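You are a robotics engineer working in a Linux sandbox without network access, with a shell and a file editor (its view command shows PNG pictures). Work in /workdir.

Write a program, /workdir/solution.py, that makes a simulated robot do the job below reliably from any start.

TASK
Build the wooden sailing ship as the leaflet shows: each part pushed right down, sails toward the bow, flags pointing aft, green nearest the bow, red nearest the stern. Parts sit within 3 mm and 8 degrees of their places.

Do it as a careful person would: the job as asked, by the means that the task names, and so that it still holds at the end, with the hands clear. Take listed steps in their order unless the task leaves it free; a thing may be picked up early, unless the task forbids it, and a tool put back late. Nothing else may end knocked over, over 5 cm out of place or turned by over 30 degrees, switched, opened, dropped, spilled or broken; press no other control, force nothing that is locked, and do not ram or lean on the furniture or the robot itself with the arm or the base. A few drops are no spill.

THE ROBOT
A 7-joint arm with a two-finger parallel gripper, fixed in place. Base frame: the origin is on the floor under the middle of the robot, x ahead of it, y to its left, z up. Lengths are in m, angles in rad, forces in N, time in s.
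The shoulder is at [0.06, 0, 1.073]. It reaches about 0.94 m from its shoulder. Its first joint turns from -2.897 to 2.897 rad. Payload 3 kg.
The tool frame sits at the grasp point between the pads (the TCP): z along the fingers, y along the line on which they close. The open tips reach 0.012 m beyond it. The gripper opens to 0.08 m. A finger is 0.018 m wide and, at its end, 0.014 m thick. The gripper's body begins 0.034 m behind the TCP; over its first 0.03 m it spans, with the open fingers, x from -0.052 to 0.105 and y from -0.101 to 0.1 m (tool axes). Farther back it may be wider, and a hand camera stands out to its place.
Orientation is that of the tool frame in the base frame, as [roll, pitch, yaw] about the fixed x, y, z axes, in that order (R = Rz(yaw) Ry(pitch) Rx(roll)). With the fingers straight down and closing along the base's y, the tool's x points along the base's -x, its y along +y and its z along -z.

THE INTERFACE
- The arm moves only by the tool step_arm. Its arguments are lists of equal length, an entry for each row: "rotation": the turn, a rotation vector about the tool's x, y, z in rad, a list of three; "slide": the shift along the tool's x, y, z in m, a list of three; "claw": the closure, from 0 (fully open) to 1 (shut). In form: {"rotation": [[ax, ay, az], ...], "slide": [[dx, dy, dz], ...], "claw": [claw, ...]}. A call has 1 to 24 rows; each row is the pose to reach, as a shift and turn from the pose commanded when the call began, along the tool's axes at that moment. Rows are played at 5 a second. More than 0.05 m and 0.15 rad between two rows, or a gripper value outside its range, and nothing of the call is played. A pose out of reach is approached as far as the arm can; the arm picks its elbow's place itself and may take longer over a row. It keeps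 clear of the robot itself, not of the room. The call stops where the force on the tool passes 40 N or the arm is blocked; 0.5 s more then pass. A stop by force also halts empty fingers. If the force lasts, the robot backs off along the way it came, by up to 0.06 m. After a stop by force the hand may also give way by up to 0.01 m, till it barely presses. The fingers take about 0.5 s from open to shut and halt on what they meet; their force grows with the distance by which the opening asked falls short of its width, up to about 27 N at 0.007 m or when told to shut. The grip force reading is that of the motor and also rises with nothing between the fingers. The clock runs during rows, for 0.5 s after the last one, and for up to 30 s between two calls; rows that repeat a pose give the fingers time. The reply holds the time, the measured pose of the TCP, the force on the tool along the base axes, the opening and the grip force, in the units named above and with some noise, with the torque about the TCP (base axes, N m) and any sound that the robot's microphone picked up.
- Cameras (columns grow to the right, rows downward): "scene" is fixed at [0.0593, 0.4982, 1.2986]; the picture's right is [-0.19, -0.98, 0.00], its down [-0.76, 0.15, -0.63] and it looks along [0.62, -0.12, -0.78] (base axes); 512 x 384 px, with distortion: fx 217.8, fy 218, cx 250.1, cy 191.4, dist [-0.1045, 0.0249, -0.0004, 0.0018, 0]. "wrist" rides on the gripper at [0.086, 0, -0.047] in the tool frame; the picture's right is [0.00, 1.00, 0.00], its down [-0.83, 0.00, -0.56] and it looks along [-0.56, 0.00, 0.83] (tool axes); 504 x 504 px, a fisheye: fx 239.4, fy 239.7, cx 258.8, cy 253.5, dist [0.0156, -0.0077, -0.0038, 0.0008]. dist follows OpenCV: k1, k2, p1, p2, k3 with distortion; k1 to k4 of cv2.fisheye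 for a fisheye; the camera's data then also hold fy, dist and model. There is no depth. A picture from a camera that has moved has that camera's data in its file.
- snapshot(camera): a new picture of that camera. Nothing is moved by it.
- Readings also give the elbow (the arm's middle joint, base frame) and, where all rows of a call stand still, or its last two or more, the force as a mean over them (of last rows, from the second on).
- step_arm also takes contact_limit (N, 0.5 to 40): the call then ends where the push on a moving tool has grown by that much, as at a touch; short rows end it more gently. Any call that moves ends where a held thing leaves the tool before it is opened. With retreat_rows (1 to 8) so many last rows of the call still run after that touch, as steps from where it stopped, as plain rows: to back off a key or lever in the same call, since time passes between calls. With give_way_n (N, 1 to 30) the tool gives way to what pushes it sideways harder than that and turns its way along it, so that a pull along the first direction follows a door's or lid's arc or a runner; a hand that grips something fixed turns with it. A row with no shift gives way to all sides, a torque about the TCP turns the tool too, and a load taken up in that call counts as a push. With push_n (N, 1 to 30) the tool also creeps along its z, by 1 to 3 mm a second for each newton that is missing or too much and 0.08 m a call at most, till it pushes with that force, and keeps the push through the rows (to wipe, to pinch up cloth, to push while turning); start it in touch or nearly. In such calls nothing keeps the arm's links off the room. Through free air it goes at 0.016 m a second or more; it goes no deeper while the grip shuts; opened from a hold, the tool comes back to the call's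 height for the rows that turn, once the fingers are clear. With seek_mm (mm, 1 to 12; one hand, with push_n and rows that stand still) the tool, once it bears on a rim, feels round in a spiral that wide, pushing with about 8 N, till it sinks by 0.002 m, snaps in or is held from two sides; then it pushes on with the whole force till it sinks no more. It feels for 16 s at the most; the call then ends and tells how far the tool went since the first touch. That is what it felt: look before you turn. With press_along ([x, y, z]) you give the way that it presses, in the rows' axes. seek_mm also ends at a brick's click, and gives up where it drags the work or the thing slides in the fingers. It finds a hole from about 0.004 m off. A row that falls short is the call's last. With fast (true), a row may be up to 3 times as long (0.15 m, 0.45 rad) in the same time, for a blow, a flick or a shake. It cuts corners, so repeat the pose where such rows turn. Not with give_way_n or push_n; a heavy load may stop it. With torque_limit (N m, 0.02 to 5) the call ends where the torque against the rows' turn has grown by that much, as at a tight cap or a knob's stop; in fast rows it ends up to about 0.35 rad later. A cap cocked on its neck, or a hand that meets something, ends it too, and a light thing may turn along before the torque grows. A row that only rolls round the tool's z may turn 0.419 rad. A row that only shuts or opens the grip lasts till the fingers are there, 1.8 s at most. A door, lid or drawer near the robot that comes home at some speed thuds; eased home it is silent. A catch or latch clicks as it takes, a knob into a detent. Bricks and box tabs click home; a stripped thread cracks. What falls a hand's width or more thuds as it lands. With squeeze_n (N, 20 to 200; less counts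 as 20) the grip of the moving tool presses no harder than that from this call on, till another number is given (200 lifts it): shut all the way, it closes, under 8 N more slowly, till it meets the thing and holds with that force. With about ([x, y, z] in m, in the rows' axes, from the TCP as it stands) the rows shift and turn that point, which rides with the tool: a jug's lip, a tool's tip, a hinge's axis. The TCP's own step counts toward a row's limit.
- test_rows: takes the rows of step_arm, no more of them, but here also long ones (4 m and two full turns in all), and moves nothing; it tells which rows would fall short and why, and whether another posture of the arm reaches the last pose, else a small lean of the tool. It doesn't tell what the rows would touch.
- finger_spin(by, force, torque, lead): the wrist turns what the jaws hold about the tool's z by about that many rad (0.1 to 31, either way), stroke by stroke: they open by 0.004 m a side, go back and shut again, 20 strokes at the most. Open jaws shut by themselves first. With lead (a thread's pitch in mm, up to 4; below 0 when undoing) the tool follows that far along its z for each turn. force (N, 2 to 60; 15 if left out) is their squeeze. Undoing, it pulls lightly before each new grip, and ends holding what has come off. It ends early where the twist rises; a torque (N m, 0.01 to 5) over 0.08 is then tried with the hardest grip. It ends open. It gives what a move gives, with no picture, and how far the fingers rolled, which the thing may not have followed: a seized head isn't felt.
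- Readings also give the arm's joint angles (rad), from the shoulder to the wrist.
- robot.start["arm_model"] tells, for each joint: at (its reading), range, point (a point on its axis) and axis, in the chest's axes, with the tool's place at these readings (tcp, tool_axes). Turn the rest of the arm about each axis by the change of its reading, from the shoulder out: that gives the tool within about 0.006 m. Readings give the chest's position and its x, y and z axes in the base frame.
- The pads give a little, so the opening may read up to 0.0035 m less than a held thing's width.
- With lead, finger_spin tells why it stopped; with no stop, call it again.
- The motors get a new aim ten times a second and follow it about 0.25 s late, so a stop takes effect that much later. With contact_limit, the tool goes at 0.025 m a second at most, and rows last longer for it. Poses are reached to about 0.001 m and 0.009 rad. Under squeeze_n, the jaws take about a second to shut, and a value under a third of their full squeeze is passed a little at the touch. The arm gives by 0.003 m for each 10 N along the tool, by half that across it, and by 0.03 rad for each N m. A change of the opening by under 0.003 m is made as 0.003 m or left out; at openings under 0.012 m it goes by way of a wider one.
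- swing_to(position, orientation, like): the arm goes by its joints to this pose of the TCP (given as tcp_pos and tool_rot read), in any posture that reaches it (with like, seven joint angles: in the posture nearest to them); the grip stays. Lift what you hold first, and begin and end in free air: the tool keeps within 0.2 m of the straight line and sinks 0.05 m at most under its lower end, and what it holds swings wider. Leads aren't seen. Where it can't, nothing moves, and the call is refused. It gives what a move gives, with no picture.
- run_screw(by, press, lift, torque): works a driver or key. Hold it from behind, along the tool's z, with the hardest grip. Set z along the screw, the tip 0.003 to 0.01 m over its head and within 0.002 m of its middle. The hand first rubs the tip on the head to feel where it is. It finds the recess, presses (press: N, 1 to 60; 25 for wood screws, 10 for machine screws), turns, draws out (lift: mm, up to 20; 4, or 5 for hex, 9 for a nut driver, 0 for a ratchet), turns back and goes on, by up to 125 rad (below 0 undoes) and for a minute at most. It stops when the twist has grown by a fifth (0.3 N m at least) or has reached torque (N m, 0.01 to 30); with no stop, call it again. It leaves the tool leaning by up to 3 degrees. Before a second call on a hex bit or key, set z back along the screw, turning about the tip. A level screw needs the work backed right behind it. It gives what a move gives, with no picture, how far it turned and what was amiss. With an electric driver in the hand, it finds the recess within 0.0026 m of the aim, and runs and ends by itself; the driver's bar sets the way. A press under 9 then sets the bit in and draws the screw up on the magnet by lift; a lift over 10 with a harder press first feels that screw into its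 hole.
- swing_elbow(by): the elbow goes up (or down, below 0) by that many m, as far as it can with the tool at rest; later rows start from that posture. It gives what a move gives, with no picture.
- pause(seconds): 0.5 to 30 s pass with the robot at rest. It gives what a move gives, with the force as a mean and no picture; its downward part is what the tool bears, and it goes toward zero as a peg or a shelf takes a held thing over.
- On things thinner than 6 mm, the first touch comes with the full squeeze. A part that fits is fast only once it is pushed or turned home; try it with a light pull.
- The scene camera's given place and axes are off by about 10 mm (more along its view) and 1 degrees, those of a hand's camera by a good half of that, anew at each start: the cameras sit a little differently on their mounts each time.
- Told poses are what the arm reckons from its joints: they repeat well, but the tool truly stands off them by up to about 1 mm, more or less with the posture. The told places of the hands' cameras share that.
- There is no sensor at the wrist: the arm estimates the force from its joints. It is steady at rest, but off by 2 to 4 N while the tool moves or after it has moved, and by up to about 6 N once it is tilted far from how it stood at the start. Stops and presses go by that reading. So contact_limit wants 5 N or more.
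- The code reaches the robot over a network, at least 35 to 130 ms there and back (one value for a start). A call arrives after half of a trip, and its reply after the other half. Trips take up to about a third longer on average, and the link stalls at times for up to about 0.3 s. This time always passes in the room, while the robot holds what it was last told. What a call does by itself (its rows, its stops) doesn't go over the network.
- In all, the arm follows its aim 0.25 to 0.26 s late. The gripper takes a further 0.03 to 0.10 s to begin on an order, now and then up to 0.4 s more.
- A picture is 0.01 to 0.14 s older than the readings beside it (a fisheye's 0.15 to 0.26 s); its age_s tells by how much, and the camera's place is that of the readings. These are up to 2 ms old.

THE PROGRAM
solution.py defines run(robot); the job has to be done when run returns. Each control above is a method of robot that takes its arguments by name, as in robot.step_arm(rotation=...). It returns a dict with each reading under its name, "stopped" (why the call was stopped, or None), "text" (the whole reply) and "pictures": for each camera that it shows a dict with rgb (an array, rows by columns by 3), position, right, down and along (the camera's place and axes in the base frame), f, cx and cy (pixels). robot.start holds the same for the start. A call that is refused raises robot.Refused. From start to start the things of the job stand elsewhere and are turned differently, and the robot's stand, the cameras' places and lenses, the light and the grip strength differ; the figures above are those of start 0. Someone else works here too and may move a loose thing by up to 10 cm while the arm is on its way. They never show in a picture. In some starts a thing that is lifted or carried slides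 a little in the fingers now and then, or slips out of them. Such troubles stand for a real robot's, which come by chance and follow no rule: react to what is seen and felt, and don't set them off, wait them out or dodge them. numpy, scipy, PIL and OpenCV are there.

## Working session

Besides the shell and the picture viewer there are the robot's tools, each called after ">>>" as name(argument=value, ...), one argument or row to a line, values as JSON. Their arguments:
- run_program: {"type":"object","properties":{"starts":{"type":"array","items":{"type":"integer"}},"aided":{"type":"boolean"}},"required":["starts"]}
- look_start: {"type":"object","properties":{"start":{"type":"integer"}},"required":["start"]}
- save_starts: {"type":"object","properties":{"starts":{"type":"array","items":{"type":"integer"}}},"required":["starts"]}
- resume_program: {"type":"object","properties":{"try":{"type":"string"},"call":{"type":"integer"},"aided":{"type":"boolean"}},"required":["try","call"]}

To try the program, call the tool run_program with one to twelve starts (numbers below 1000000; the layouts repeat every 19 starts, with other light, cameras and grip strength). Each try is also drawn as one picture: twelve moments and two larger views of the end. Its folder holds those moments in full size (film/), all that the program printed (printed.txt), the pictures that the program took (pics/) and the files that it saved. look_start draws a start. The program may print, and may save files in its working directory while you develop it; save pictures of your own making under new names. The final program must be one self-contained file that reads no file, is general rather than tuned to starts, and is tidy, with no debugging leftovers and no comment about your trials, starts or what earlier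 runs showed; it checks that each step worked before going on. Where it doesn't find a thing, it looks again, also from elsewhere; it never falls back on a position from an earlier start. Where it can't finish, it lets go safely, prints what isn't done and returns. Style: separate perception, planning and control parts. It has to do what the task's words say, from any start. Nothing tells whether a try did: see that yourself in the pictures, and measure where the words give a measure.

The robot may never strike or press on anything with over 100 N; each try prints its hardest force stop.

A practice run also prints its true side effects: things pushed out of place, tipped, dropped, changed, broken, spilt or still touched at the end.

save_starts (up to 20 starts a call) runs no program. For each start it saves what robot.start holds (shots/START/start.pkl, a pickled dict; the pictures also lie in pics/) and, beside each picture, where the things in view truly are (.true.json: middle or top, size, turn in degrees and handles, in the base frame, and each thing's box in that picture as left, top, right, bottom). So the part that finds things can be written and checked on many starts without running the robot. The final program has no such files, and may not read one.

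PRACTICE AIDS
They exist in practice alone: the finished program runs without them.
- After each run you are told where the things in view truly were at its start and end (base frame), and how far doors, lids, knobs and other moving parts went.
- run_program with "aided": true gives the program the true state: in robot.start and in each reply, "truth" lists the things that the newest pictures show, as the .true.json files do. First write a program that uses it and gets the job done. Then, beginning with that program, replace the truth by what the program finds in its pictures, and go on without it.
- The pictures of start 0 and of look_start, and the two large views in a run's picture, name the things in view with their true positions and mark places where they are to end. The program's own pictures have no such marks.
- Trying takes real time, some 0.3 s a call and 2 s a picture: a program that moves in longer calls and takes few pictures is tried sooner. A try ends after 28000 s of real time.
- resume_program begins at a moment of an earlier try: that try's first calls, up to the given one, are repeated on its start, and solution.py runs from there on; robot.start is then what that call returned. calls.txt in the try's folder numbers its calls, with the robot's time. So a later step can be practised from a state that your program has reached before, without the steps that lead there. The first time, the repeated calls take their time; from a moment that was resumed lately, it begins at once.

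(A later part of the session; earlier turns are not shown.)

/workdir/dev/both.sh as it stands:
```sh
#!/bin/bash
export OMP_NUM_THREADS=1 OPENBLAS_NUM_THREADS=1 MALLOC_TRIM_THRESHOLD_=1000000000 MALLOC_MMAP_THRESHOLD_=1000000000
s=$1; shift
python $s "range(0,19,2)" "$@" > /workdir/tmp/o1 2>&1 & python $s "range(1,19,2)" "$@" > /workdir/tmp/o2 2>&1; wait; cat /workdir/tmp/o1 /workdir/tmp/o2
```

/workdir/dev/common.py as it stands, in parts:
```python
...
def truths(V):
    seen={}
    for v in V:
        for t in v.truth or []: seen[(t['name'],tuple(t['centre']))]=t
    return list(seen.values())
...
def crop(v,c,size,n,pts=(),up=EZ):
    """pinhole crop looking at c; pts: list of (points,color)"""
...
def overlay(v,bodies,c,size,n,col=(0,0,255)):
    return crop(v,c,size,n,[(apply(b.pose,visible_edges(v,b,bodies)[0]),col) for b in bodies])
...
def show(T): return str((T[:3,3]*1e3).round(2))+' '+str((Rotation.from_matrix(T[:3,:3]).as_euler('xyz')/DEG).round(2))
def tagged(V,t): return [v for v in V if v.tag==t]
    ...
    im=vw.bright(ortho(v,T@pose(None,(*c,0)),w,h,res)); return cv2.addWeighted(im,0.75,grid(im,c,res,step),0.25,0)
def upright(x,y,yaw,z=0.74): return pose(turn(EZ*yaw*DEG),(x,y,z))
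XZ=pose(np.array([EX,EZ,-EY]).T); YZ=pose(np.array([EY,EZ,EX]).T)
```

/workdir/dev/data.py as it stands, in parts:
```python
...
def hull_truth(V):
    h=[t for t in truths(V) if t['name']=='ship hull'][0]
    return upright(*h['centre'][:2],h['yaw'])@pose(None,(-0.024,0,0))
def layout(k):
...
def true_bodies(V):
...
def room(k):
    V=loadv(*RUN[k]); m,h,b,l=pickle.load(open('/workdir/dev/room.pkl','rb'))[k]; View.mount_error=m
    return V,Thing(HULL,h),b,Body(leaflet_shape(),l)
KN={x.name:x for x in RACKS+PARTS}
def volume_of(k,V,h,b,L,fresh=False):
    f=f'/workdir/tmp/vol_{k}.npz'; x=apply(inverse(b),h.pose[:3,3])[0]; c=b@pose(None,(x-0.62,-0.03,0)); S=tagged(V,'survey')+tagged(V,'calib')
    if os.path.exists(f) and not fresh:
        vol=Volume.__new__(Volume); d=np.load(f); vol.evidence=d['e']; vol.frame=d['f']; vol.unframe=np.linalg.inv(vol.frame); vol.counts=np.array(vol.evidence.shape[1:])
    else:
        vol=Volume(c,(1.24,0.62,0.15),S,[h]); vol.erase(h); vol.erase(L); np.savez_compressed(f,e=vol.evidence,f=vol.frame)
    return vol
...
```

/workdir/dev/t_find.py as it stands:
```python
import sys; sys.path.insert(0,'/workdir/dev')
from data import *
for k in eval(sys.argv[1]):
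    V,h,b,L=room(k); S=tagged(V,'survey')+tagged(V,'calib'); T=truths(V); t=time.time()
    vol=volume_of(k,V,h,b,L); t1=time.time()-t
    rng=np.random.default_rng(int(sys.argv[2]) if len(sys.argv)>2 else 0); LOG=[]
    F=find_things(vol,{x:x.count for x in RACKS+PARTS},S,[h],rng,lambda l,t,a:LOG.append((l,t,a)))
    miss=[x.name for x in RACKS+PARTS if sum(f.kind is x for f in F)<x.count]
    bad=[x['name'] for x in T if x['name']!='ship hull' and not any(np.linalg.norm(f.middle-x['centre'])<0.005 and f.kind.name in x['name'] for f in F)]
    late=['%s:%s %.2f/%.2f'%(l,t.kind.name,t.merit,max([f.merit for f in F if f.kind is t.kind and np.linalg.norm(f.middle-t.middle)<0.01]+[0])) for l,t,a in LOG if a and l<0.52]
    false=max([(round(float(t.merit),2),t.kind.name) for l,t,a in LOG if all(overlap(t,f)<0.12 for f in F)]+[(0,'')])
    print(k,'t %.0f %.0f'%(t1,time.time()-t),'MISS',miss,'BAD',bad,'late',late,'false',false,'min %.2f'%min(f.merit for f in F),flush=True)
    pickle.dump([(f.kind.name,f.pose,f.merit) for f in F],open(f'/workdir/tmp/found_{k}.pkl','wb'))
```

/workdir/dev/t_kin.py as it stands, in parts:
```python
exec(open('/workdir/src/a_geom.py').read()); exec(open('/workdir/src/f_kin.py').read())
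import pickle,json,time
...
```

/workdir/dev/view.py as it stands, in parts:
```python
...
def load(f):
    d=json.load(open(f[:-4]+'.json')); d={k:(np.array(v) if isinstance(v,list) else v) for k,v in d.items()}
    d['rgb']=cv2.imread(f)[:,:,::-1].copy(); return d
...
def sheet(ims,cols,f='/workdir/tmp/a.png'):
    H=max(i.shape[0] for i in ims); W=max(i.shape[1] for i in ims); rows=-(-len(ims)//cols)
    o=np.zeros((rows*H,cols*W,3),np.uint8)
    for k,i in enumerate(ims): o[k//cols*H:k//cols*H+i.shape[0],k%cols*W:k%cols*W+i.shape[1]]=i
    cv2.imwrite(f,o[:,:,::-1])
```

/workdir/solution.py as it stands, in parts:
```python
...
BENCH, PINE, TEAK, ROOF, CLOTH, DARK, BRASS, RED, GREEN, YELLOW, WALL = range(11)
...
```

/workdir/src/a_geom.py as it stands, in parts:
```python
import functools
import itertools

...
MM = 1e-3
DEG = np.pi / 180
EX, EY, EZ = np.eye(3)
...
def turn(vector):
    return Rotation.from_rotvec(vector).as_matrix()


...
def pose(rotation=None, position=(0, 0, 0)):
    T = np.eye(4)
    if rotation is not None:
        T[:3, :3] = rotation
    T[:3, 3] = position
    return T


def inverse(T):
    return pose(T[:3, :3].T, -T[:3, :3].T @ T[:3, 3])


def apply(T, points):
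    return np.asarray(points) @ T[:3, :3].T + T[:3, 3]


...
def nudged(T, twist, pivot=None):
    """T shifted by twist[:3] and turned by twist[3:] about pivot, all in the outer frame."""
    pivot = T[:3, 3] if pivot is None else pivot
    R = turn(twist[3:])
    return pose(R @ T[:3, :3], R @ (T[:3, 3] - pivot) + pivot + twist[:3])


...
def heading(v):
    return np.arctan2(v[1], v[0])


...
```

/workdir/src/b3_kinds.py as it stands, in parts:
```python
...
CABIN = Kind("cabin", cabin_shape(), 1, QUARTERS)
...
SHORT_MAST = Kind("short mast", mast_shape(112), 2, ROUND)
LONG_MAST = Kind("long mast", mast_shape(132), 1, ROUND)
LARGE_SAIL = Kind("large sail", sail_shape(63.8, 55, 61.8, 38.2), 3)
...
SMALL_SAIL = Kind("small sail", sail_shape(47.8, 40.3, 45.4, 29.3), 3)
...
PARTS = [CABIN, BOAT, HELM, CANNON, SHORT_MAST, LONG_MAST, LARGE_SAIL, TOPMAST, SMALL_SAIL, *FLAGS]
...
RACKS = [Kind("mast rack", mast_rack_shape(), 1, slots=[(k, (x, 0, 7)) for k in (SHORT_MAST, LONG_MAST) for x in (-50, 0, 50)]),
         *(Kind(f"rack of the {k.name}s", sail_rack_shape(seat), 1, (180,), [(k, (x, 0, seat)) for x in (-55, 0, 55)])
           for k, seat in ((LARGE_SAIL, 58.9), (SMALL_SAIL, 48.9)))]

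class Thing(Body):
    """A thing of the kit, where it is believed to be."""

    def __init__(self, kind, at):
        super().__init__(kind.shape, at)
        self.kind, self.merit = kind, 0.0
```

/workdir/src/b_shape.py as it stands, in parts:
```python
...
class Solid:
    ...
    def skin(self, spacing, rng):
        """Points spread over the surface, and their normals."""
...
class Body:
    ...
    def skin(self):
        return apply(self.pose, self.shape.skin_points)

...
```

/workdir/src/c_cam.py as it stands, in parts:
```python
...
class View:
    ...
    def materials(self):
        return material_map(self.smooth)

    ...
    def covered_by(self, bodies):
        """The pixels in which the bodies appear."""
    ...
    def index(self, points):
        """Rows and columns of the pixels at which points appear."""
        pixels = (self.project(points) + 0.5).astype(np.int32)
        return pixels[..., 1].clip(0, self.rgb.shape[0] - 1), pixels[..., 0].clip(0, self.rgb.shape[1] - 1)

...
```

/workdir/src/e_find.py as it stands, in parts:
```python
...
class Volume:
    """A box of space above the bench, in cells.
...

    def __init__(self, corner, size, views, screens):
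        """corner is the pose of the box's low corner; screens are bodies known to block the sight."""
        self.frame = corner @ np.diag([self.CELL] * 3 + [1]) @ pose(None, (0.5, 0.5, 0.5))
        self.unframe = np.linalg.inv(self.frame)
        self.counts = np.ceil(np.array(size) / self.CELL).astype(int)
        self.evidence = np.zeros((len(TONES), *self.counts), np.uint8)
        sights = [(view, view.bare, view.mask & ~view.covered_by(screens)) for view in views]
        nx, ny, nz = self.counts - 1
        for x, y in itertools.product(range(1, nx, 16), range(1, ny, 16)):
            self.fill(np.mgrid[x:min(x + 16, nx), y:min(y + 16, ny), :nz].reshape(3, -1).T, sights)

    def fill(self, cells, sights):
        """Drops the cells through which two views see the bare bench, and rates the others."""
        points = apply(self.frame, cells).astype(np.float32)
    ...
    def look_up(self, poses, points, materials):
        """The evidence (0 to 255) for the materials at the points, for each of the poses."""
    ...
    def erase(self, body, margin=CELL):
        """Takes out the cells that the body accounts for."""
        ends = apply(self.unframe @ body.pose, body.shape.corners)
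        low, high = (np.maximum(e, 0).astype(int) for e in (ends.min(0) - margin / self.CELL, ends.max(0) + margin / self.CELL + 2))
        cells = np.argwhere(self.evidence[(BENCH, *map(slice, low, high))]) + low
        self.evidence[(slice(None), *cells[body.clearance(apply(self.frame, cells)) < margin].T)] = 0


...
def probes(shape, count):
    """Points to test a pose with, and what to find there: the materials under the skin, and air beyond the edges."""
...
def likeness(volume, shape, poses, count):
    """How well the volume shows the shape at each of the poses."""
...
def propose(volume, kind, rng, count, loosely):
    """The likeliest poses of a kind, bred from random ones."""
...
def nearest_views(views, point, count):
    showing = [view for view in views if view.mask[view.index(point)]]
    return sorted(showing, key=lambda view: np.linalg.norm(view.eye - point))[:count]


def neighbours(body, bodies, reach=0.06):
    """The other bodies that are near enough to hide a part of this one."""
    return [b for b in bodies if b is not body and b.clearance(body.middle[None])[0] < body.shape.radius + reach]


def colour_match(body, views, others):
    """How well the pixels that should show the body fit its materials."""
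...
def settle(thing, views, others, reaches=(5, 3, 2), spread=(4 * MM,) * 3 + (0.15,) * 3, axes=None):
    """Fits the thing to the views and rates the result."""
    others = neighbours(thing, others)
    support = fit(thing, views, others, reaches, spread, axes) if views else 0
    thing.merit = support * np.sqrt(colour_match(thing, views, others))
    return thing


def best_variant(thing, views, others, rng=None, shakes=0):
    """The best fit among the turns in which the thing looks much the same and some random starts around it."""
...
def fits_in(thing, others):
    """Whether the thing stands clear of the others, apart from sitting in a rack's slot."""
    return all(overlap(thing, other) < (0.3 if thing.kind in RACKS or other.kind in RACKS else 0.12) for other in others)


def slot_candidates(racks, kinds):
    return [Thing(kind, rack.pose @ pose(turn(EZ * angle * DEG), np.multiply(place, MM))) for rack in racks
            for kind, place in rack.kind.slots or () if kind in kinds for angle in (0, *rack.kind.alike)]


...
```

View /workdir/tmp/a.png

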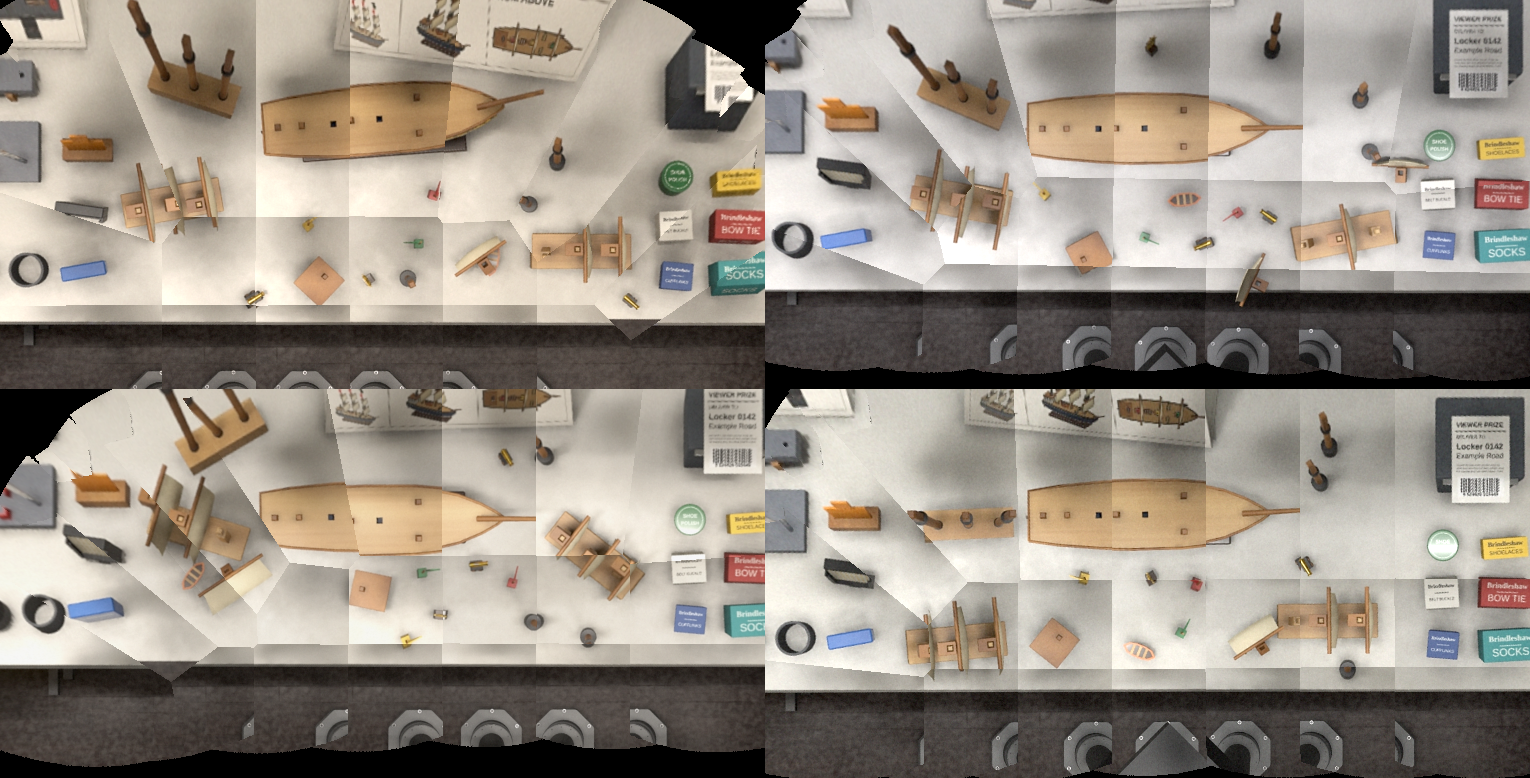

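```bash
cd /workdir && python - <<'E'
import re
p='src/b3_kinds.py'; s=open(p).read()
s=s.replace('''

class Thing(Body):''','''SIBLINGS = {a: b for pair in ((SHORT_MAST, LONG_MAST), (SMALL_SAIL, LARGE_SAIL), RACKS[1:])
            for a, b in itertools.permutations(pair)}


class Thing(Body):''')
open(p,'w').write(s)
p='src/e_find.py'; s=open(p).read()
a=s.index('def slot_candidates')
s=s[:a]+'''def slot_pose(place, angle):
    return pose(turn(EZ * angle * DEG), np.multiply(place, MM))


def slot_candidates(things, kinds):
    """Parts that may sit in the slots of these things, and racks in whose slots these things may sit."""
    parts = [Thing(kind, rack.pose @ slot_pose(place, angle)) for rack in things
             for kind, place in rack.kind.slots or () if kind in kinds for angle in (0, *rack.kind.alike)]
    racks = [Thing(rack, part.pose @ inverse(slot_pose(place, 0))) for part in things for rack in kinds
             for kind, place in rack.slots or () if kind is part.kind and part.pose[2, 2] > 0.98]
    return parts + [Thing(rack.kind, upright(rack.pose)) for rack in racks if abs(rack.pose[2, 3] - BENCH_Z) < 8 * MM]


def upright(T):
    """The pose, set straight on the bench."""
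    return pose(turn(EZ * heading(T[:3, 0])), (*T[:2, 3], BENCH_Z))


def find_things(volume, wanted, views, known, rng, log=None):
    """Looks for as many things of each kind as wanted tells, beside the known ones; the plainest are taken first."""
    found, missing = [], collections.Counter(wanted)

    def refined(thing, least):
        shakes = 0 if thing.merit > 0.65 else 2 if thing.merit < least - 0.15 else 5
        close = nearest_views(views, thing.middle, 6)
        thing = best_variant(thing, close, known + found, rng, shakes)
        sibling = SIBLINGS.get(thing.kind)
        if missing[sibling] and thing.merit > least - 0.1:
            other = best_variant(Thing(sibling, thing.pose), close, known + found, rng, 2)
            return max(thing, other, key=lambda t: t.merit + 2 * t.shape.radius)
        return thing

    def choose(candidates, least):
        candidates = [t for t in candidates if fits_in(t, known + found)]
        for thing in candidates:
            settle(thing, nearest_views(views, thing.middle, 5), known + found, (6, 4, 2))
        for thing in sorted(candidates, key=lambda t: -t.merit - t.shape.radius):
            if missing[thing.kind] and thing.merit > 0.3 and fits_in(thing, known + found):
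                thing = refined(thing, least)
                if log: log(least, thing, thing.merit > least)
                if thing.merit > least and fits_in(thing, known + found):
                    found.append(thing)
                    missing[thing.kind] -= 1
                    volume.erase(thing)

    def lacking(kinds):
        return [kind for kind in kinds if missing[kind]]

    def search(kinds, least, loosely):
        choose([Thing(kind, at) for kind in lacking(kinds)
                for at in propose(volume, kind, rng, 2 + 2 * missing[kind], loosely)], least)

    for least, loosely in ((0.6, False), (0.55, True), (0.5, False), (0.47, True), (0.44, True)):
        choose(slot_candidates(known + found, lacking(RACKS)), least - 0.07)
        search(RACKS + [CABIN], least - 0.07, False)
        choose(slot_candidates(known + found, lacking(PARTS)), least - 0.07)
        search([LARGE_SAIL, SMALL_SAIL], least, True)
        search([kind for kind in PARTS if CLOTH not in kind.shape.skin_materials], least, loosely)
    return found
'''
s=s.replace('''    others = neighbours(thing, others)
    support = fit(thing, views, others, reaches, spread, axes) if views else 0
''','''    others = neighbours(thing, others)
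    if thing.kind.slots is not None:
        thing.pose, spread, axes = upright(thing.pose), np.multiply(spread, (1, 1, 0.01, 0.001, 0.001, 1)), None
    support = fit(thing, views, others, reaches, spread, axes) if views else 0
''')
open(p,'w').write(s)
p='src/a_geom.py'; s=open(p).read()
s=s.replace('import functools\n','import collections\nimport functools\n')
open(p,'w').write(s)
p='dev/data.py'; s=open(p).read()
s=s.replace('(x-0.62,-0.03,0)','(x-0.62,-0.066,0)').replace('(1.24,0.62,0.15)','(1.24,0.656,0.15)')
open(p,'w').write(s)
p='dev/common.py'; s=open(p).read()
s=s.replace('def upright(x,y,yaw','def upright_at(x,y,yaw')
open(p,'w').write(s)
p='dev/data.py'; s=open(p).read()
s=s.replace('return upright(','return upright_at(')
open(p,'w').write(s)
E
rm tmp/vol_*.npz; time bash dev/both.sh dev/t_find.py
```

```text
0 t 9 29 MISS [] BAD [] late ['0.48000000000000004:rack of the large sails 0.71/0.71', '0.48000000000000004:rack of the small sails 0.60/0.60', '0.48000000000000004:small sail 0.74/0.74', '0.5:lifeboat 0.56/0.56'] false (0, '') min 0.56
2 t 7 34 MISS ['small sail'] BAD ['small sail'] late ['0.48000000000000004:rack of the large sails 0.65/0.65', '0.5:lifeboat 0.54/0.54'] false (0, '') min 0.54
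4 t 9 30 MISS [] BAD [] late ['0.48000000000000004:rack of the large sails 0.65/0.65', '0.48000000000000004:rack of the small sails 0.60/0.60', '0.48000000000000004:small sail 0.65/0.65'] false (0, '') min 0.60
6 t 7 31 MISS [] BAD [] late ['0.48000000000000004:rack of the small sails 0.74/0.74', '0.48000000000000004:rack of the large sails 0.51/0.51', '0.48000000000000004:large sail 0.75/0.75', '0.5:large sail 0.52/0.52', '0.5:lifeboat 0.55/0.55'] false (0, '') min 0.51
8 t 7 25 MISS ['cannon'] BAD ['model cannon'] late ['0.48000000000000004:rack of the large sails 0.72/0.72', '0.48000000000000004:rack of the small sails 0.61/0.61', '0.48000000000000004:small sail 0.67/0.67'] false (0, '') min 0.61
10 t 9 27 MISS [] BAD [] late [] false (0, '') min 0.62
12 t 7 31 MISS [] BAD [] late ['0.48000000000000004:rack of the large sails 0.68/0.68', '0.5:lifeboat 0.52/0.52'] false (0, '') min 0.52
14 t 7 24 MISS [] BAD [] late ['0.48000000000000004:rack of the small sails 0.73/0.73', '0.48000000000000004:rack of the large sails 0.73/0.73'] false (0, '') min 0.67
16 t 6 44 MISS ['lifeboat'] BAD ['lifeboat'] late ['0.48000000000000004:rack of the large sails 0.58/0.58', '0.43:rack of the small sails 0.51/0.51'] false (0.48, 'lifeboat') min 0.51
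18 t 6 24 MISS [] BAD [] late ['0.48000000000000004:rack of the large sails 0.66/0.66', '0.48000000000000004:rack of the small sails 0.56/0.56', '0.48000000000000004:small sail 0.70/0.70'] false (0, '') min 0.56
1 t 8 31 MISS [] BAD ['short mast', 'long mast'] late ['0.48000000000000004:rack of the small sails 0.65/0.65', '0.48000000000000004:short mast 0.50/0.50', '0.43:rack of the large sails 0.58/0.58'] false (0, '') min 0.50
3 t 7 31 MISS [] BAD [] late ['0.48000000000000004:rack of the large sails 0.59/0.59', '0.5:lifeboat 0.57/0.57'] false (0, '') min 0.57
5 t 6 26 MISS [] BAD [] late ['0.48000000000000004:rack of the large sails 0.57/0.57', '0.48000000000000004:large sail 0.71/0.71'] false (0, '') min 0.57
7 t 7 32 MISS [] BAD [] late ['0.48000000000000004:rack of the large sails 0.68/0.68', '0.5:large sail 0.53/0.53'] false (0, '') min 0.53
9 t 7 27 MISS [] BAD [] late ['0.48000000000000004:rack of the large sails 0.56/0.56', '0.48000000000000004:large sail 0.71/0.71', '0.5:large sail 0.56/0.56'] false (0, '') min 0.56
11 t 8 33 MISS [] BAD [] late ['0.48000000000000004:rack of the large sails 0.64/0.64', '0.5:lifeboat 0.55/0.55', '0.5:helm 0.54/0.54'] false (0, '') min 0.54
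13 t 8 28 MISS [] BAD [] late ['0.48000000000000004:rack of the large sails 0.67/0.67'] false (0, '') min 0.55
15 t 6 26 MISS [] BAD [] late ['0.48000000000000004:rack of the large sails 0.71/0.71', '0.5:lifeboat 0.60/0.60'] false (0.43, 'lifeboat') min 0.59
17 t 8 27 MISS [] BAD [] late ['0.48000000000000004:rack of the large sails 0.68/0.68'] false (0, '') min 0.60
real	5m1.482s
user	9m12.617s
sys	0m6.101s
```

```bash
cd /workdir && cat > tmp/m.py <<'E'
import sys; sys.path.insert(0,'/workdir/dev')
from data import *
ims=[]
for k,name,size in ((1,'long mast',0.3),(2,'small sail',0.2),(16,'lifeboat',0.12)):
    V,h,b,L=room(k); F=found(k); S=tagged(V,'survey')+tagged(V,'calib'); T=truths(V)
    for x in T:
        if x['name']==name and not any(np.linalg.norm(f.middle-x['centre'])<0.005 and f.kind.name in x['name'] for f in F):
            print(k,x); c=np.array(x['centre']); print(apply(inverse(b),c))
            print([(n,round(float(m),2),show(p)) for n,p,m in pickle.load(open(f'/workdir/tmp/found_{k}.pkl','rb')) if np.linalg.norm(p[:3,3]-c)<size*0.6])
            ims+=[overlay(v,F,c,size,380) for v in nearest_views(S,c,4)]
vw.sheet(ims,4)
E
OMP_NUM_THREADS=1 python tmp/m.py
```

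```text
1 {'name': 'long mast', 'centre': [0.063, 0.854, 0.813], 'size': [0.016, 0.016, 0.132], 'yaw': -44.0, 'tilt': 0, 'foot_top_z': [0.747, 0.879]}
[-0.56051477  0.31716511  0.073     ]
[('mast rack', 0.78, '[ 99.64 820.61 740.02] [  0.    -0.   -43.47]'), ('long mast', 0.7, '[ 99.03 819.52 726.81] [ -0.18  -0.12 -40.41]'), ('short mast', 0.69, '[135.26 784.91 746.76] [ -0.14  -0.18 -42.47]'), ('short mast', 0.5, '[ 63.38 854.45 746.11] [ 0.32 -0.69 -3.04]'), ('large sail', 0.61, '[ -9.31 708.85 757.16] [171.04 -14.17 -90.99]')]
2 {'name': 'small sail', 'centre': [0.358, 0.196, 0.761], 'size': [0.041, 0.096, 0.043], 'yaw': 110.0, 'tilt': 180, 'foot_top_z': [0.74, 0.783]}
[0.11493341 0.01300409 0.021     ]
[('cannon', 0.73, '[341.28 303.8  739.97] [  -1.08    0.5  -113.12]'), ('cannon', 0.71, '[452.23 257.45 739.46] [  -1.26   -1.01 -168.75]')]
16 {'name': 'lifeboat', 'centre': [0.431, 0.35, 0.748], 'size': [0.058, 0.022, 0.017], 'yaw': 111.0, 'tilt': 0, 'foot_top_z': [0.74, 0.757]}
[0.05626554 0.12348316 0.008     ]
[]
```

View /workdir/tmp/a.png

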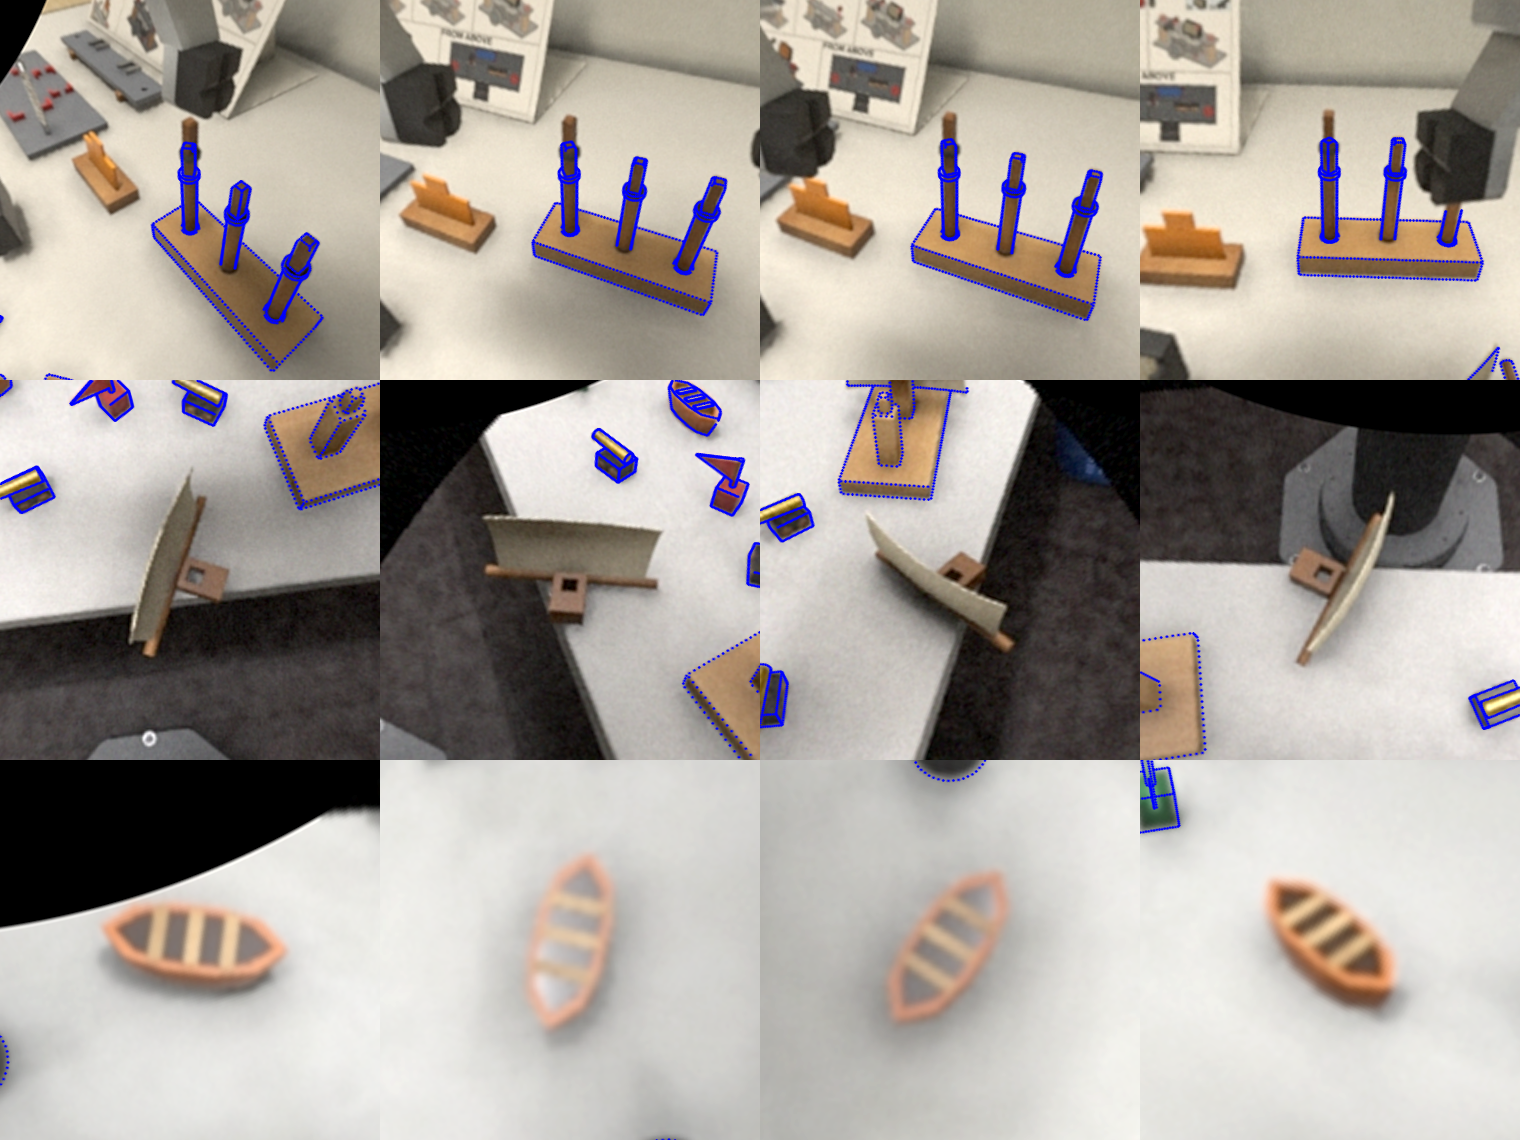

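```bash
cd /workdir && cat > tmp/m.py <<'E'
import sys; sys.path.insert(0,'/workdir/dev')
from data import *
for k,name in ((2,'small sail'),(16,'lifeboat')):
    V,h,b,L=room(k); F=found(k); S=tagged(V,'survey')+tagged(V,'calib'); vol=volume_of(k,V,h,b,L)
    for B in true_bodies(V):
        if B.name==name:
            t=Thing(KN[name],B.pose); vs=nearest_views(S,t.middle,6)
            sup=fit(t,vs,F and neighbours(t,[f for f in F if np.linalg.norm(f.middle-t.middle)>0.02])); cm=colour_match(t,vs,[])
            pts,mats=probes(t.shape,200); e=vol.look_up(t.pose[None],pts,mats)[0]
            print(k,B.tilt,'sup %.2f col %.2f'%(sup,cm),likeness(vol,t.shape,t.pose[None],200),[(m,round(e[mats==m].mean())) for m in np.unique(mats)])
E
OMP_NUM_THREADS=1 python tmp/m.py
```

```text
2 180 sup 0.25 col 0.16 [0.04353993] [(np.int64(0), 120), (np.int64(2), 72), (np.int64(3), 6)]
2 0 sup 0.71 col 0.79 [0.40013543] [(np.int64(0), 87), (np.int64(2), 240), (np.int64(3), 142)]
16 0 sup 0.57 col 0.69 [0.55195421] [(np.int64(0), 44), (np.int64(1), 178), (np.int64(2), 186)]
```

```bash
cd /workdir && cat > tmp/m.py <<'E'
import sys; sys.path.insert(0,'/workdir/dev')
from data import *
k=2;name='small sail'
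V,h,b,L=room(k); F=found(k); S=tagged(V,'survey')+tagged(V,'calib'); vol=volume_of(k,V,h,b,L)
B=[B for B in true_bodies(V) if B.name==name and B.tilt==180][0]
t=Thing(KN[name],nudged(B.pose,np.r_[0,0,0,0,0,np.pi],B.middle)); vs=nearest_views(S,t.middle,6)
sup=fit(t,vs,[]); cm=colour_match(t,vs,[])
pts,mats=probes(t.shape,200); e=vol.look_up(t.pose[None],pts,mats)[0]
print(k,B.tilt,'sup %.2f col %.2f'%(sup,cm),likeness(vol,t.shape,t.pose[None],200),[(m,round(e[mats==m].mean())) for m in np.unique(mats)])
ims=[]
for v in vs[:4]:
    ims.append(overlay(v,[t],t.middle,0.2,380))
for v in vs[:4]:
    r=v.rgb; v.rgb=np.ascontiguousarray(v.materials[...,[TEAK,CLOTH,BENCH]]); ims.append(crop(v,t.middle,0.2,380)); v.rgb=r
vw.sheet(ims,4)
E
OMP_NUM_THREADS=1 python tmp/m.py
```

```text
2 180 sup 0.81 col 0.84 [0.20106657] [(np.int64(0), 152), (np.int64(2), 177), (np.int64(3), 212)]
```

View /workdir/tmp/a.png

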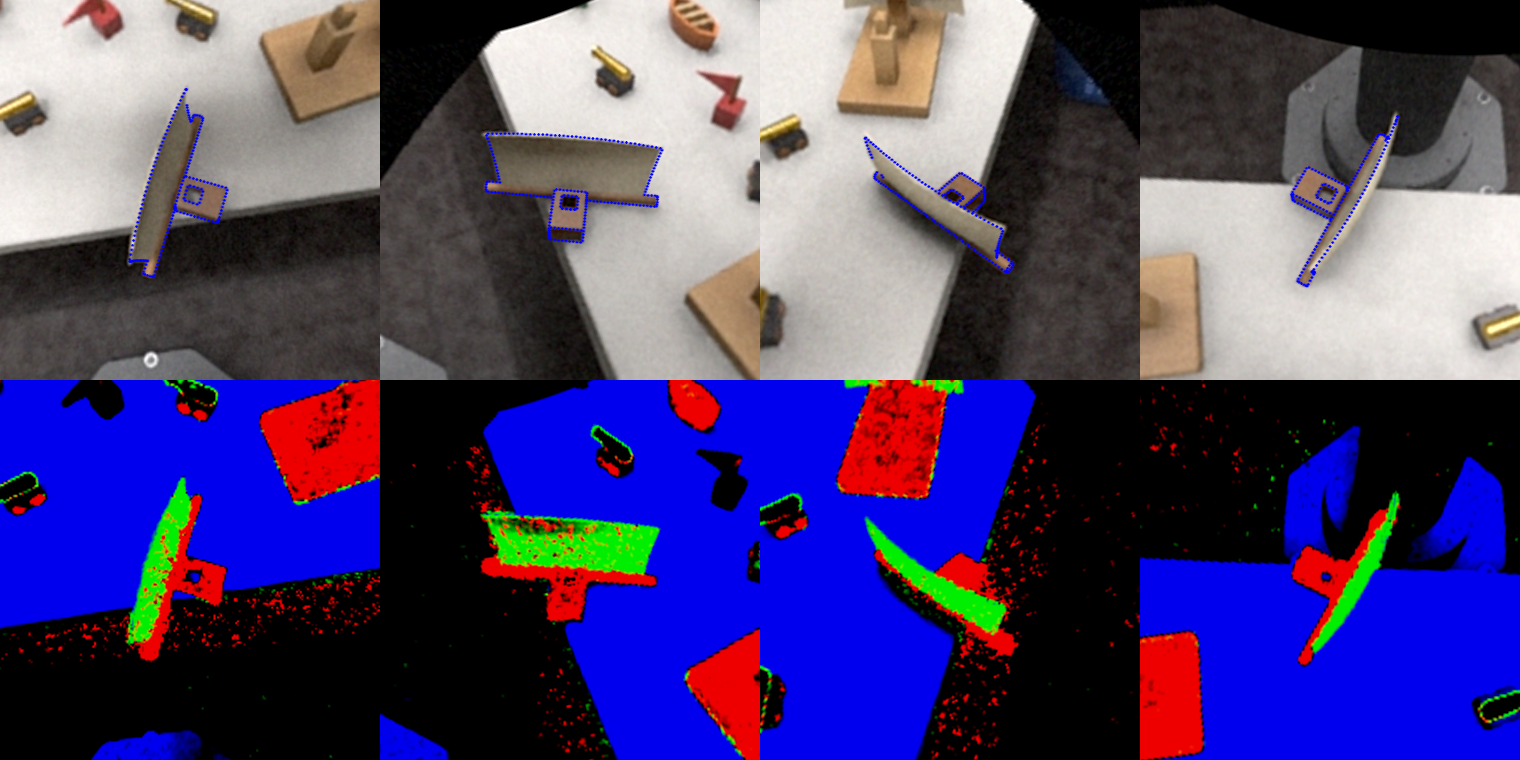

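```bash
cd /workdir
python - <<'E'
p='src/e_find.py'; s=open(p).read()
s=s.replace('''    def __init__(self, corner, size, views, screens):
        """corner is the pose of the box's low corner; screens are bodies known to block the sight."""
        self.frame = corner @ np.diag([self.CELL] * 3 + [1]) @ pose(None, (0.5, 0.5, 0.5))
        self.unframe = np.linalg.inv(self.frame)
        self.counts = np.ceil(np.array(size) / self.CELL).astype(int)
''','''    def __init__(self, bench, low, high, views, screens):
        """low and high are corners in the bench's frame; screens are bodies known to block the sight."""
        self.frame = bench @ pose(None, low) @ np.diag([self.CELL] * 3 + [1]) @ pose(None, (0.5, 0.5, 0.5))
        self.unframe = np.linalg.inv(self.frame)
        self.counts = np.ceil(np.subtract(high, low) / self.CELL).astype(int)
''')
s=s.replace('''            self.fill(np.mgrid[x:min(x + 16, nx), y:min(y + 16, ny), :nz].reshape(3, -1).T, sights)
''','''            self.fill(np.mgrid[x:min(x + 16, nx), y:min(y + 16, ny), :nz].reshape(3, -1).T, sights)
        before_floor = self.evidence[:, :, :max(0, int((0.03 - low[1]) / self.CELL))]
        before_floor[BENCH] = np.minimum(before_floor[BENCH], np.delete(before_floor, [BENCH, DARK], 0).max(0) | 1)
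''')
s=s.replace('''    """Whether the thing stands clear of the others, apart from sitting in a rack's slot."""
    return all(''','''    """Whether the thing stands clear of the bench and the others, apart from sitting in a rack's slot."""
    if apply(thing.pose, thing.shape.outmost)[:, 2].min() < BENCH_Z - 8 * MM:
        return False
    return all(''')
s=s.replace('''    found, missing = [], collections.Counter(wanted)
''','''    found, doubtful, missing = [], [], collections.Counter(wanted)
''')
a=s.index('    def choose(candidates, least):'); b=s.index('    def lacking(kinds):')
s=s[:a]+'''    def take(thing, least):
        if thing.merit <= least:
            doubtful.append(thing)
        elif missing[thing.kind] and fits_in(thing, known + found):
            if log: log(least, thing, True)  #DBG
            found.append(thing)
            missing[thing.kind] -= 1
            volume.erase(thing)

    def choose(candidates, least):
        candidates = [t for t in candidates if fits_in(t, known + found)]
        for thing in candidates:
            settle(thing, nearest_views(views, thing.middle, 5), known + found, (6, 4, 2))
        for thing in sorted(candidates, key=lambda t: -t.merit - t.shape.radius):
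            if missing[thing.kind] and thing.merit > 0.3 and fits_in(thing, known + found):
                take(refined(thing, least), least)

'''+s[b:]
s=s.replace('''    for least, loosely in ((0.6, False), (0.55, True), (0.5, False), (0.47, True), (0.44, True)):''','''    for least, loosely in ((0.6, False), (0.55, True), (0.5, False), (0.48, True), (0.46, True)):''')
s=s.replace('''least, loosely)
    return found''','''least, loosely)
    for thing in sorted(doubtful, key=lambda t: -t.merit):
        take(thing, 0.42)
    return found''')
s=s.replace('''        if missing[sibling] and thing.merit > least - 0.1:
            other = best_variant(Thing(sibling, thing.pose), close, known + found, rng, 2)
            return max(thing, other, key=lambda t: t.merit + 2 * t.shape.radius)
''','''        if sibling and thing.merit > least - 0.1:
            other = best_variant(Thing(sibling, thing.pose), close, known + found, rng, 2)
            return max(thing, other, key=lambda t: t.merit + 2 * t.shape.radius - (not fits_in(t, [])))
''')
open(p,'w').write(s)
p='dev/data.py'; s=open(p).read()
s=s.replace("vol=Volume(c,(1.24,0.656,0.15),S,[h])","vol=Volume(b,(x-0.66,-0.066,0),(x+0.66,0.59,0.15),S,[h])")
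open(p,'w').write(s)
p='dev/t_find.py'; s=open(p).read()
s=s.replace("late=['%s:%s %.2f/%.2f'%(l,t.kind.name,t.merit,max([f.merit for f in F if f.kind is t.kind and np.linalg.norm(f.middle-t.middle)<0.01]+[0])) for l,t,a in LOG if a and l<0.52]","late=['%.2f:%s %.2f'%(l,t.kind.name,t.merit) for l,t,a in LOG if a and l<0.475]")
s=s.replace(",'false',false","")
open(p,'w').write(s)
E
rm tmp/vol_*.npz; time bash dev/both.sh dev/t_find.py
```

```text
0 t 7 24 MISS [] BAD [] late [] min 0.56
2 t 7 27 MISS [] BAD [] late [] min 0.56
4 t 6 25 MISS [] BAD [] late [] min 0.63
6 t 6 30 MISS [] BAD [] late [] min 0.51
8 t 7 26 MISS ['cannon'] BAD ['model cannon'] late [] min 0.69
10 t 7 25 MISS [] BAD [] late [] min 0.62
12 t 6 29 MISS [] BAD [] late [] min 0.52
14 t 8 28 MISS [] BAD [] late [] min 0.62
16 t 8 44 MISS [] BAD [] late ['0.43:rack of the small sails 0.44', '0.43:small sail 0.60', '0.42:lifeboat 0.47'] min 0.44
18 t 7 26 MISS [] BAD [] late [] min 0.60
1 t 7 29 MISS [] BAD [] late ['0.43:rack of the large sails 0.54'] min 0.54
3 t 7 26 MISS [] BAD ['lifeboat'] late [] min 0.59
5 t 6 23 MISS [] BAD [] late [] min 0.60
7 t 6 30 MISS [] BAD [] late [] min 0.53
9 t 7 27 MISS [] BAD [] late ['0.41:rack of the large sails 0.63'] min 0.55
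11 t 6 30 MISS [] BAD [] late [] min 0.54
13 t 6 28 MISS [] BAD [] late [] min 0.55
15 t 7 31 MISS [] BAD [] late [] min 0.59
17 t 7 23 MISS [] BAD [] late [] min 0.58
real	4m48.348s
user	8m46.074s
sys	0m8.162s
```

```bash
cd /workdir && cat >> src/e2_room.py <<'E'


def find_clutter(volume, things):
    """Points on whatever else stands on the bench: the filled columns that the things don't account for."""
    for thing in things:
        volume.erase(thing, 9 * MM)
    filled = volume.evidence[BENCH] > 100
    steps = np.ones((1, 1, 3), bool)
    standing = np.logical_and.accumulate(ndimage.binary_dilation(filled, steps)[..., 1:], 2).sum(2)
    standing = ndimage.grey_closing(standing * (standing > 2), (7, 7))
    standing = ndimage.grey_opening(standing, (2, 2))
    return standing
E
cat > tmp/m.py <<'E'
import sys; sys.path.insert(0,'/workdir/dev')
from data import *
ims=[]
for k in (2,3,6,16):
    V,h,b,L=room(k); F=found(k); S=tagged(V,'survey')+tagged(V,'calib'); vol=volume_of(k,V,h,b,L)
    if k==3: print([show(f.pose) for f in F if f.kind is BOAT],[t for t in truths(V) if t['name']=='lifeboat'])
    t=time.time(); H=find_clutter(vol,F+[h,L]); print(time.time()-t)
    im=cv2.applyColorMap((H.T[::-1]*5).astype(np.uint8),cv2.COLORMAP_TURBO)[...,::-1].copy()
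    im=cv2.resize(im,None,fx=1.75,fy=1.75,interpolation=cv2.INTER_NEAREST)
    for f in F+[h,L]:
        P=apply(vol.unframe,f.skin[:600])
        for x,y,_ in P: cv2.circle(im,(int(x*1.75),int((H.shape[1]-y)*1.75)),0,(255,255,255))
    ims.append(im)
vw.sheet(ims,2)
E
OMP_NUM_THREADS=1 python tmp/m.py
```

```text
0.7313854694366455
['[877.03 118.76 793.3 ] [ 159.18  -38.06 -151.96]'] [{'name': 'lifeboat', 'centre': [0.569, 0.372, 0.748], 'size': [0.058, 0.022, 0.017], 'yaw': 81.0, 'tilt': 0, 'foot_top_z': [0.74, 0.757]}]
0.22237467765808105
0.1984574794769287
0.18885493278503418
```

View /workdir/tmp/a.png

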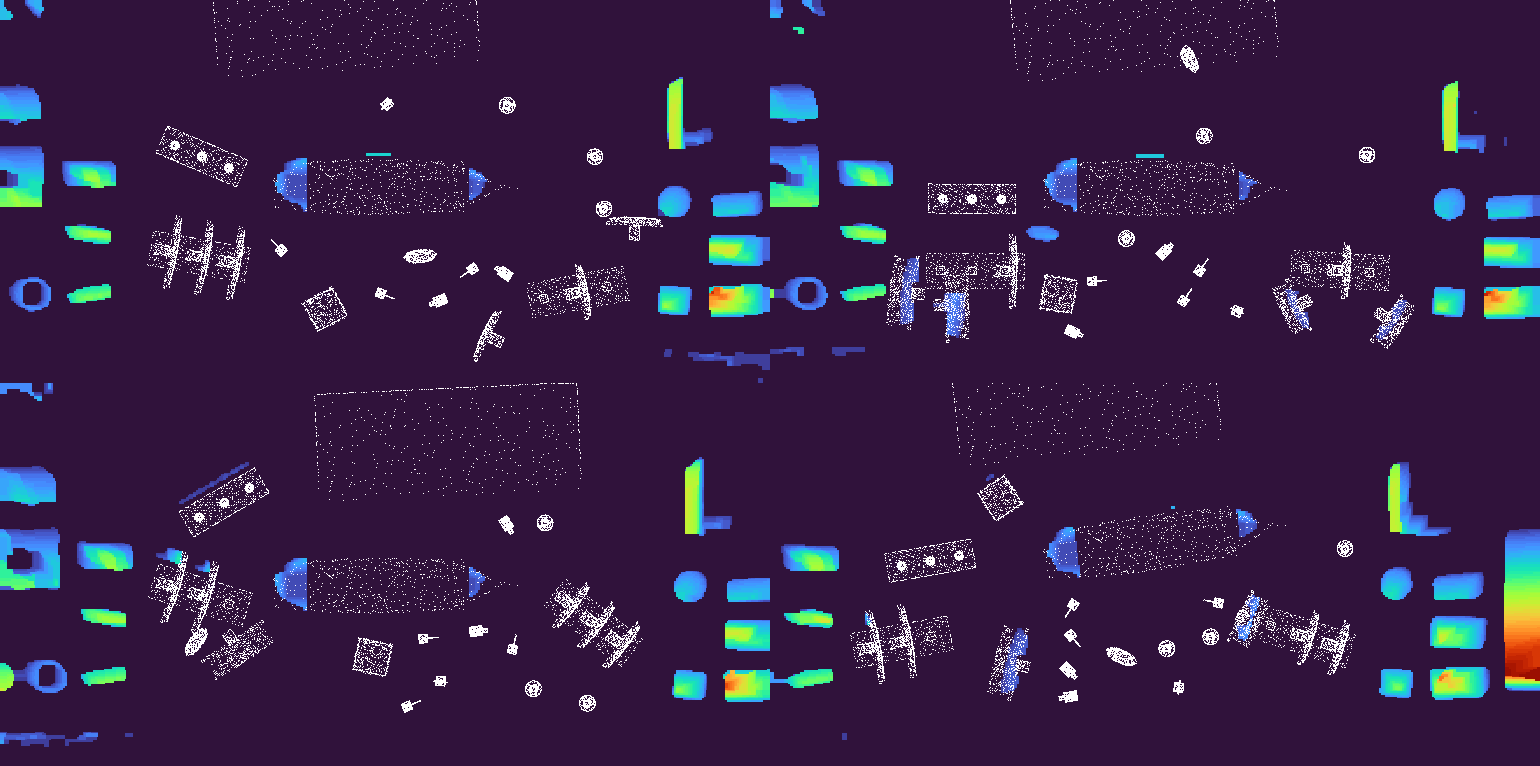

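```bash
cd /workdir && cat > tmp/m.py <<'E'
import sys; sys.path.insert(0,'/workdir/dev')
from data import *
def printed_tops(vol,views,things):
    nx,ny,nz=vol.counts
    prints=[]
    for v in views:
        im=cv2.GaussianBlur(np.log(v.smooth[...,1]+6),(0,0),1.0)
        clear=v.mask&~(cv2.dilate(v.covered_by(things).astype(np.uint8),np.ones((7,7)))>0)
        prints.append((v,np.clip(im-cv2.blur(im,(13,13)),-0.1,0.1)*clear,clear))
    A=np.zeros((nx,ny,nz//2),np.float32)
    for x,y in itertools.product(range(0,nx,24),range(0,ny,24)):
        cells=np.mgrid[x:min(x+24,nx),y:min(y+24,ny),0:nz-1:2]; P=apply(vol.frame,np.moveaxis(cells,0,-1)).astype(np.float32)
        m=P.mean((0,1,2)); near=sorted([p for p in prints if p[2][p[0].index(P[::6,::6,4])].any()],key=lambda p:np.linalg.norm(p[0].eye-m))[:6]
        if not near: continue
        at=[p[0].index(P) for p in near]; ink=np.array([p[1][a] for p,a in zip(near,at)]); n=sum(p[2][a].astype(np.float32) for p,a in zip(near,at))
        A[x:x+24,y:y+24]=(ink.sum(0)**2-(ink**2).sum(0))/(n*(n-1)+6)/0.01
    A=ndimage.uniform_filter(A,(5,5,1))
    return A.argmax(2)*2,A.max(2)
ims=[]
for k in (2,6,16):
    V,h,b,L=room(k); F=found(k); S=tagged(V,'survey')+tagged(V,'calib'); vol=volume_of(k,V,h,b,L)
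    t=time.time(); Z,A=printed_tops(vol,S,F+[h,L]); print(time.time()-t)
    for H in (np.clip(A*1000,0,255),(Z+4)*5*(A>0.06)):
        im=cv2.applyColorMap((H.T[::-1]).astype(np.uint8),cv2.COLORMAP_TURBO)[...,::-1].copy()
        im=cv2.resize(im,None,fx=1.75,fy=1.75,interpolation=cv2.INTER_NEAREST)
        for f in F+[h,L]:
            P=apply(vol.unframe,f.skin[:100])
            for x,y,_ in P: cv2.circle(im,(int(x*1.75),int((H.shape[1]-y)*1.75)),0,(255,255,255))
        ims.append(im)
vw.sheet(ims,2)
E
OMP_NUM_THREADS=1 python tmp/m.py
```

```text
3.257211446762085
2.5237109661102295
2.7091944217681885
```

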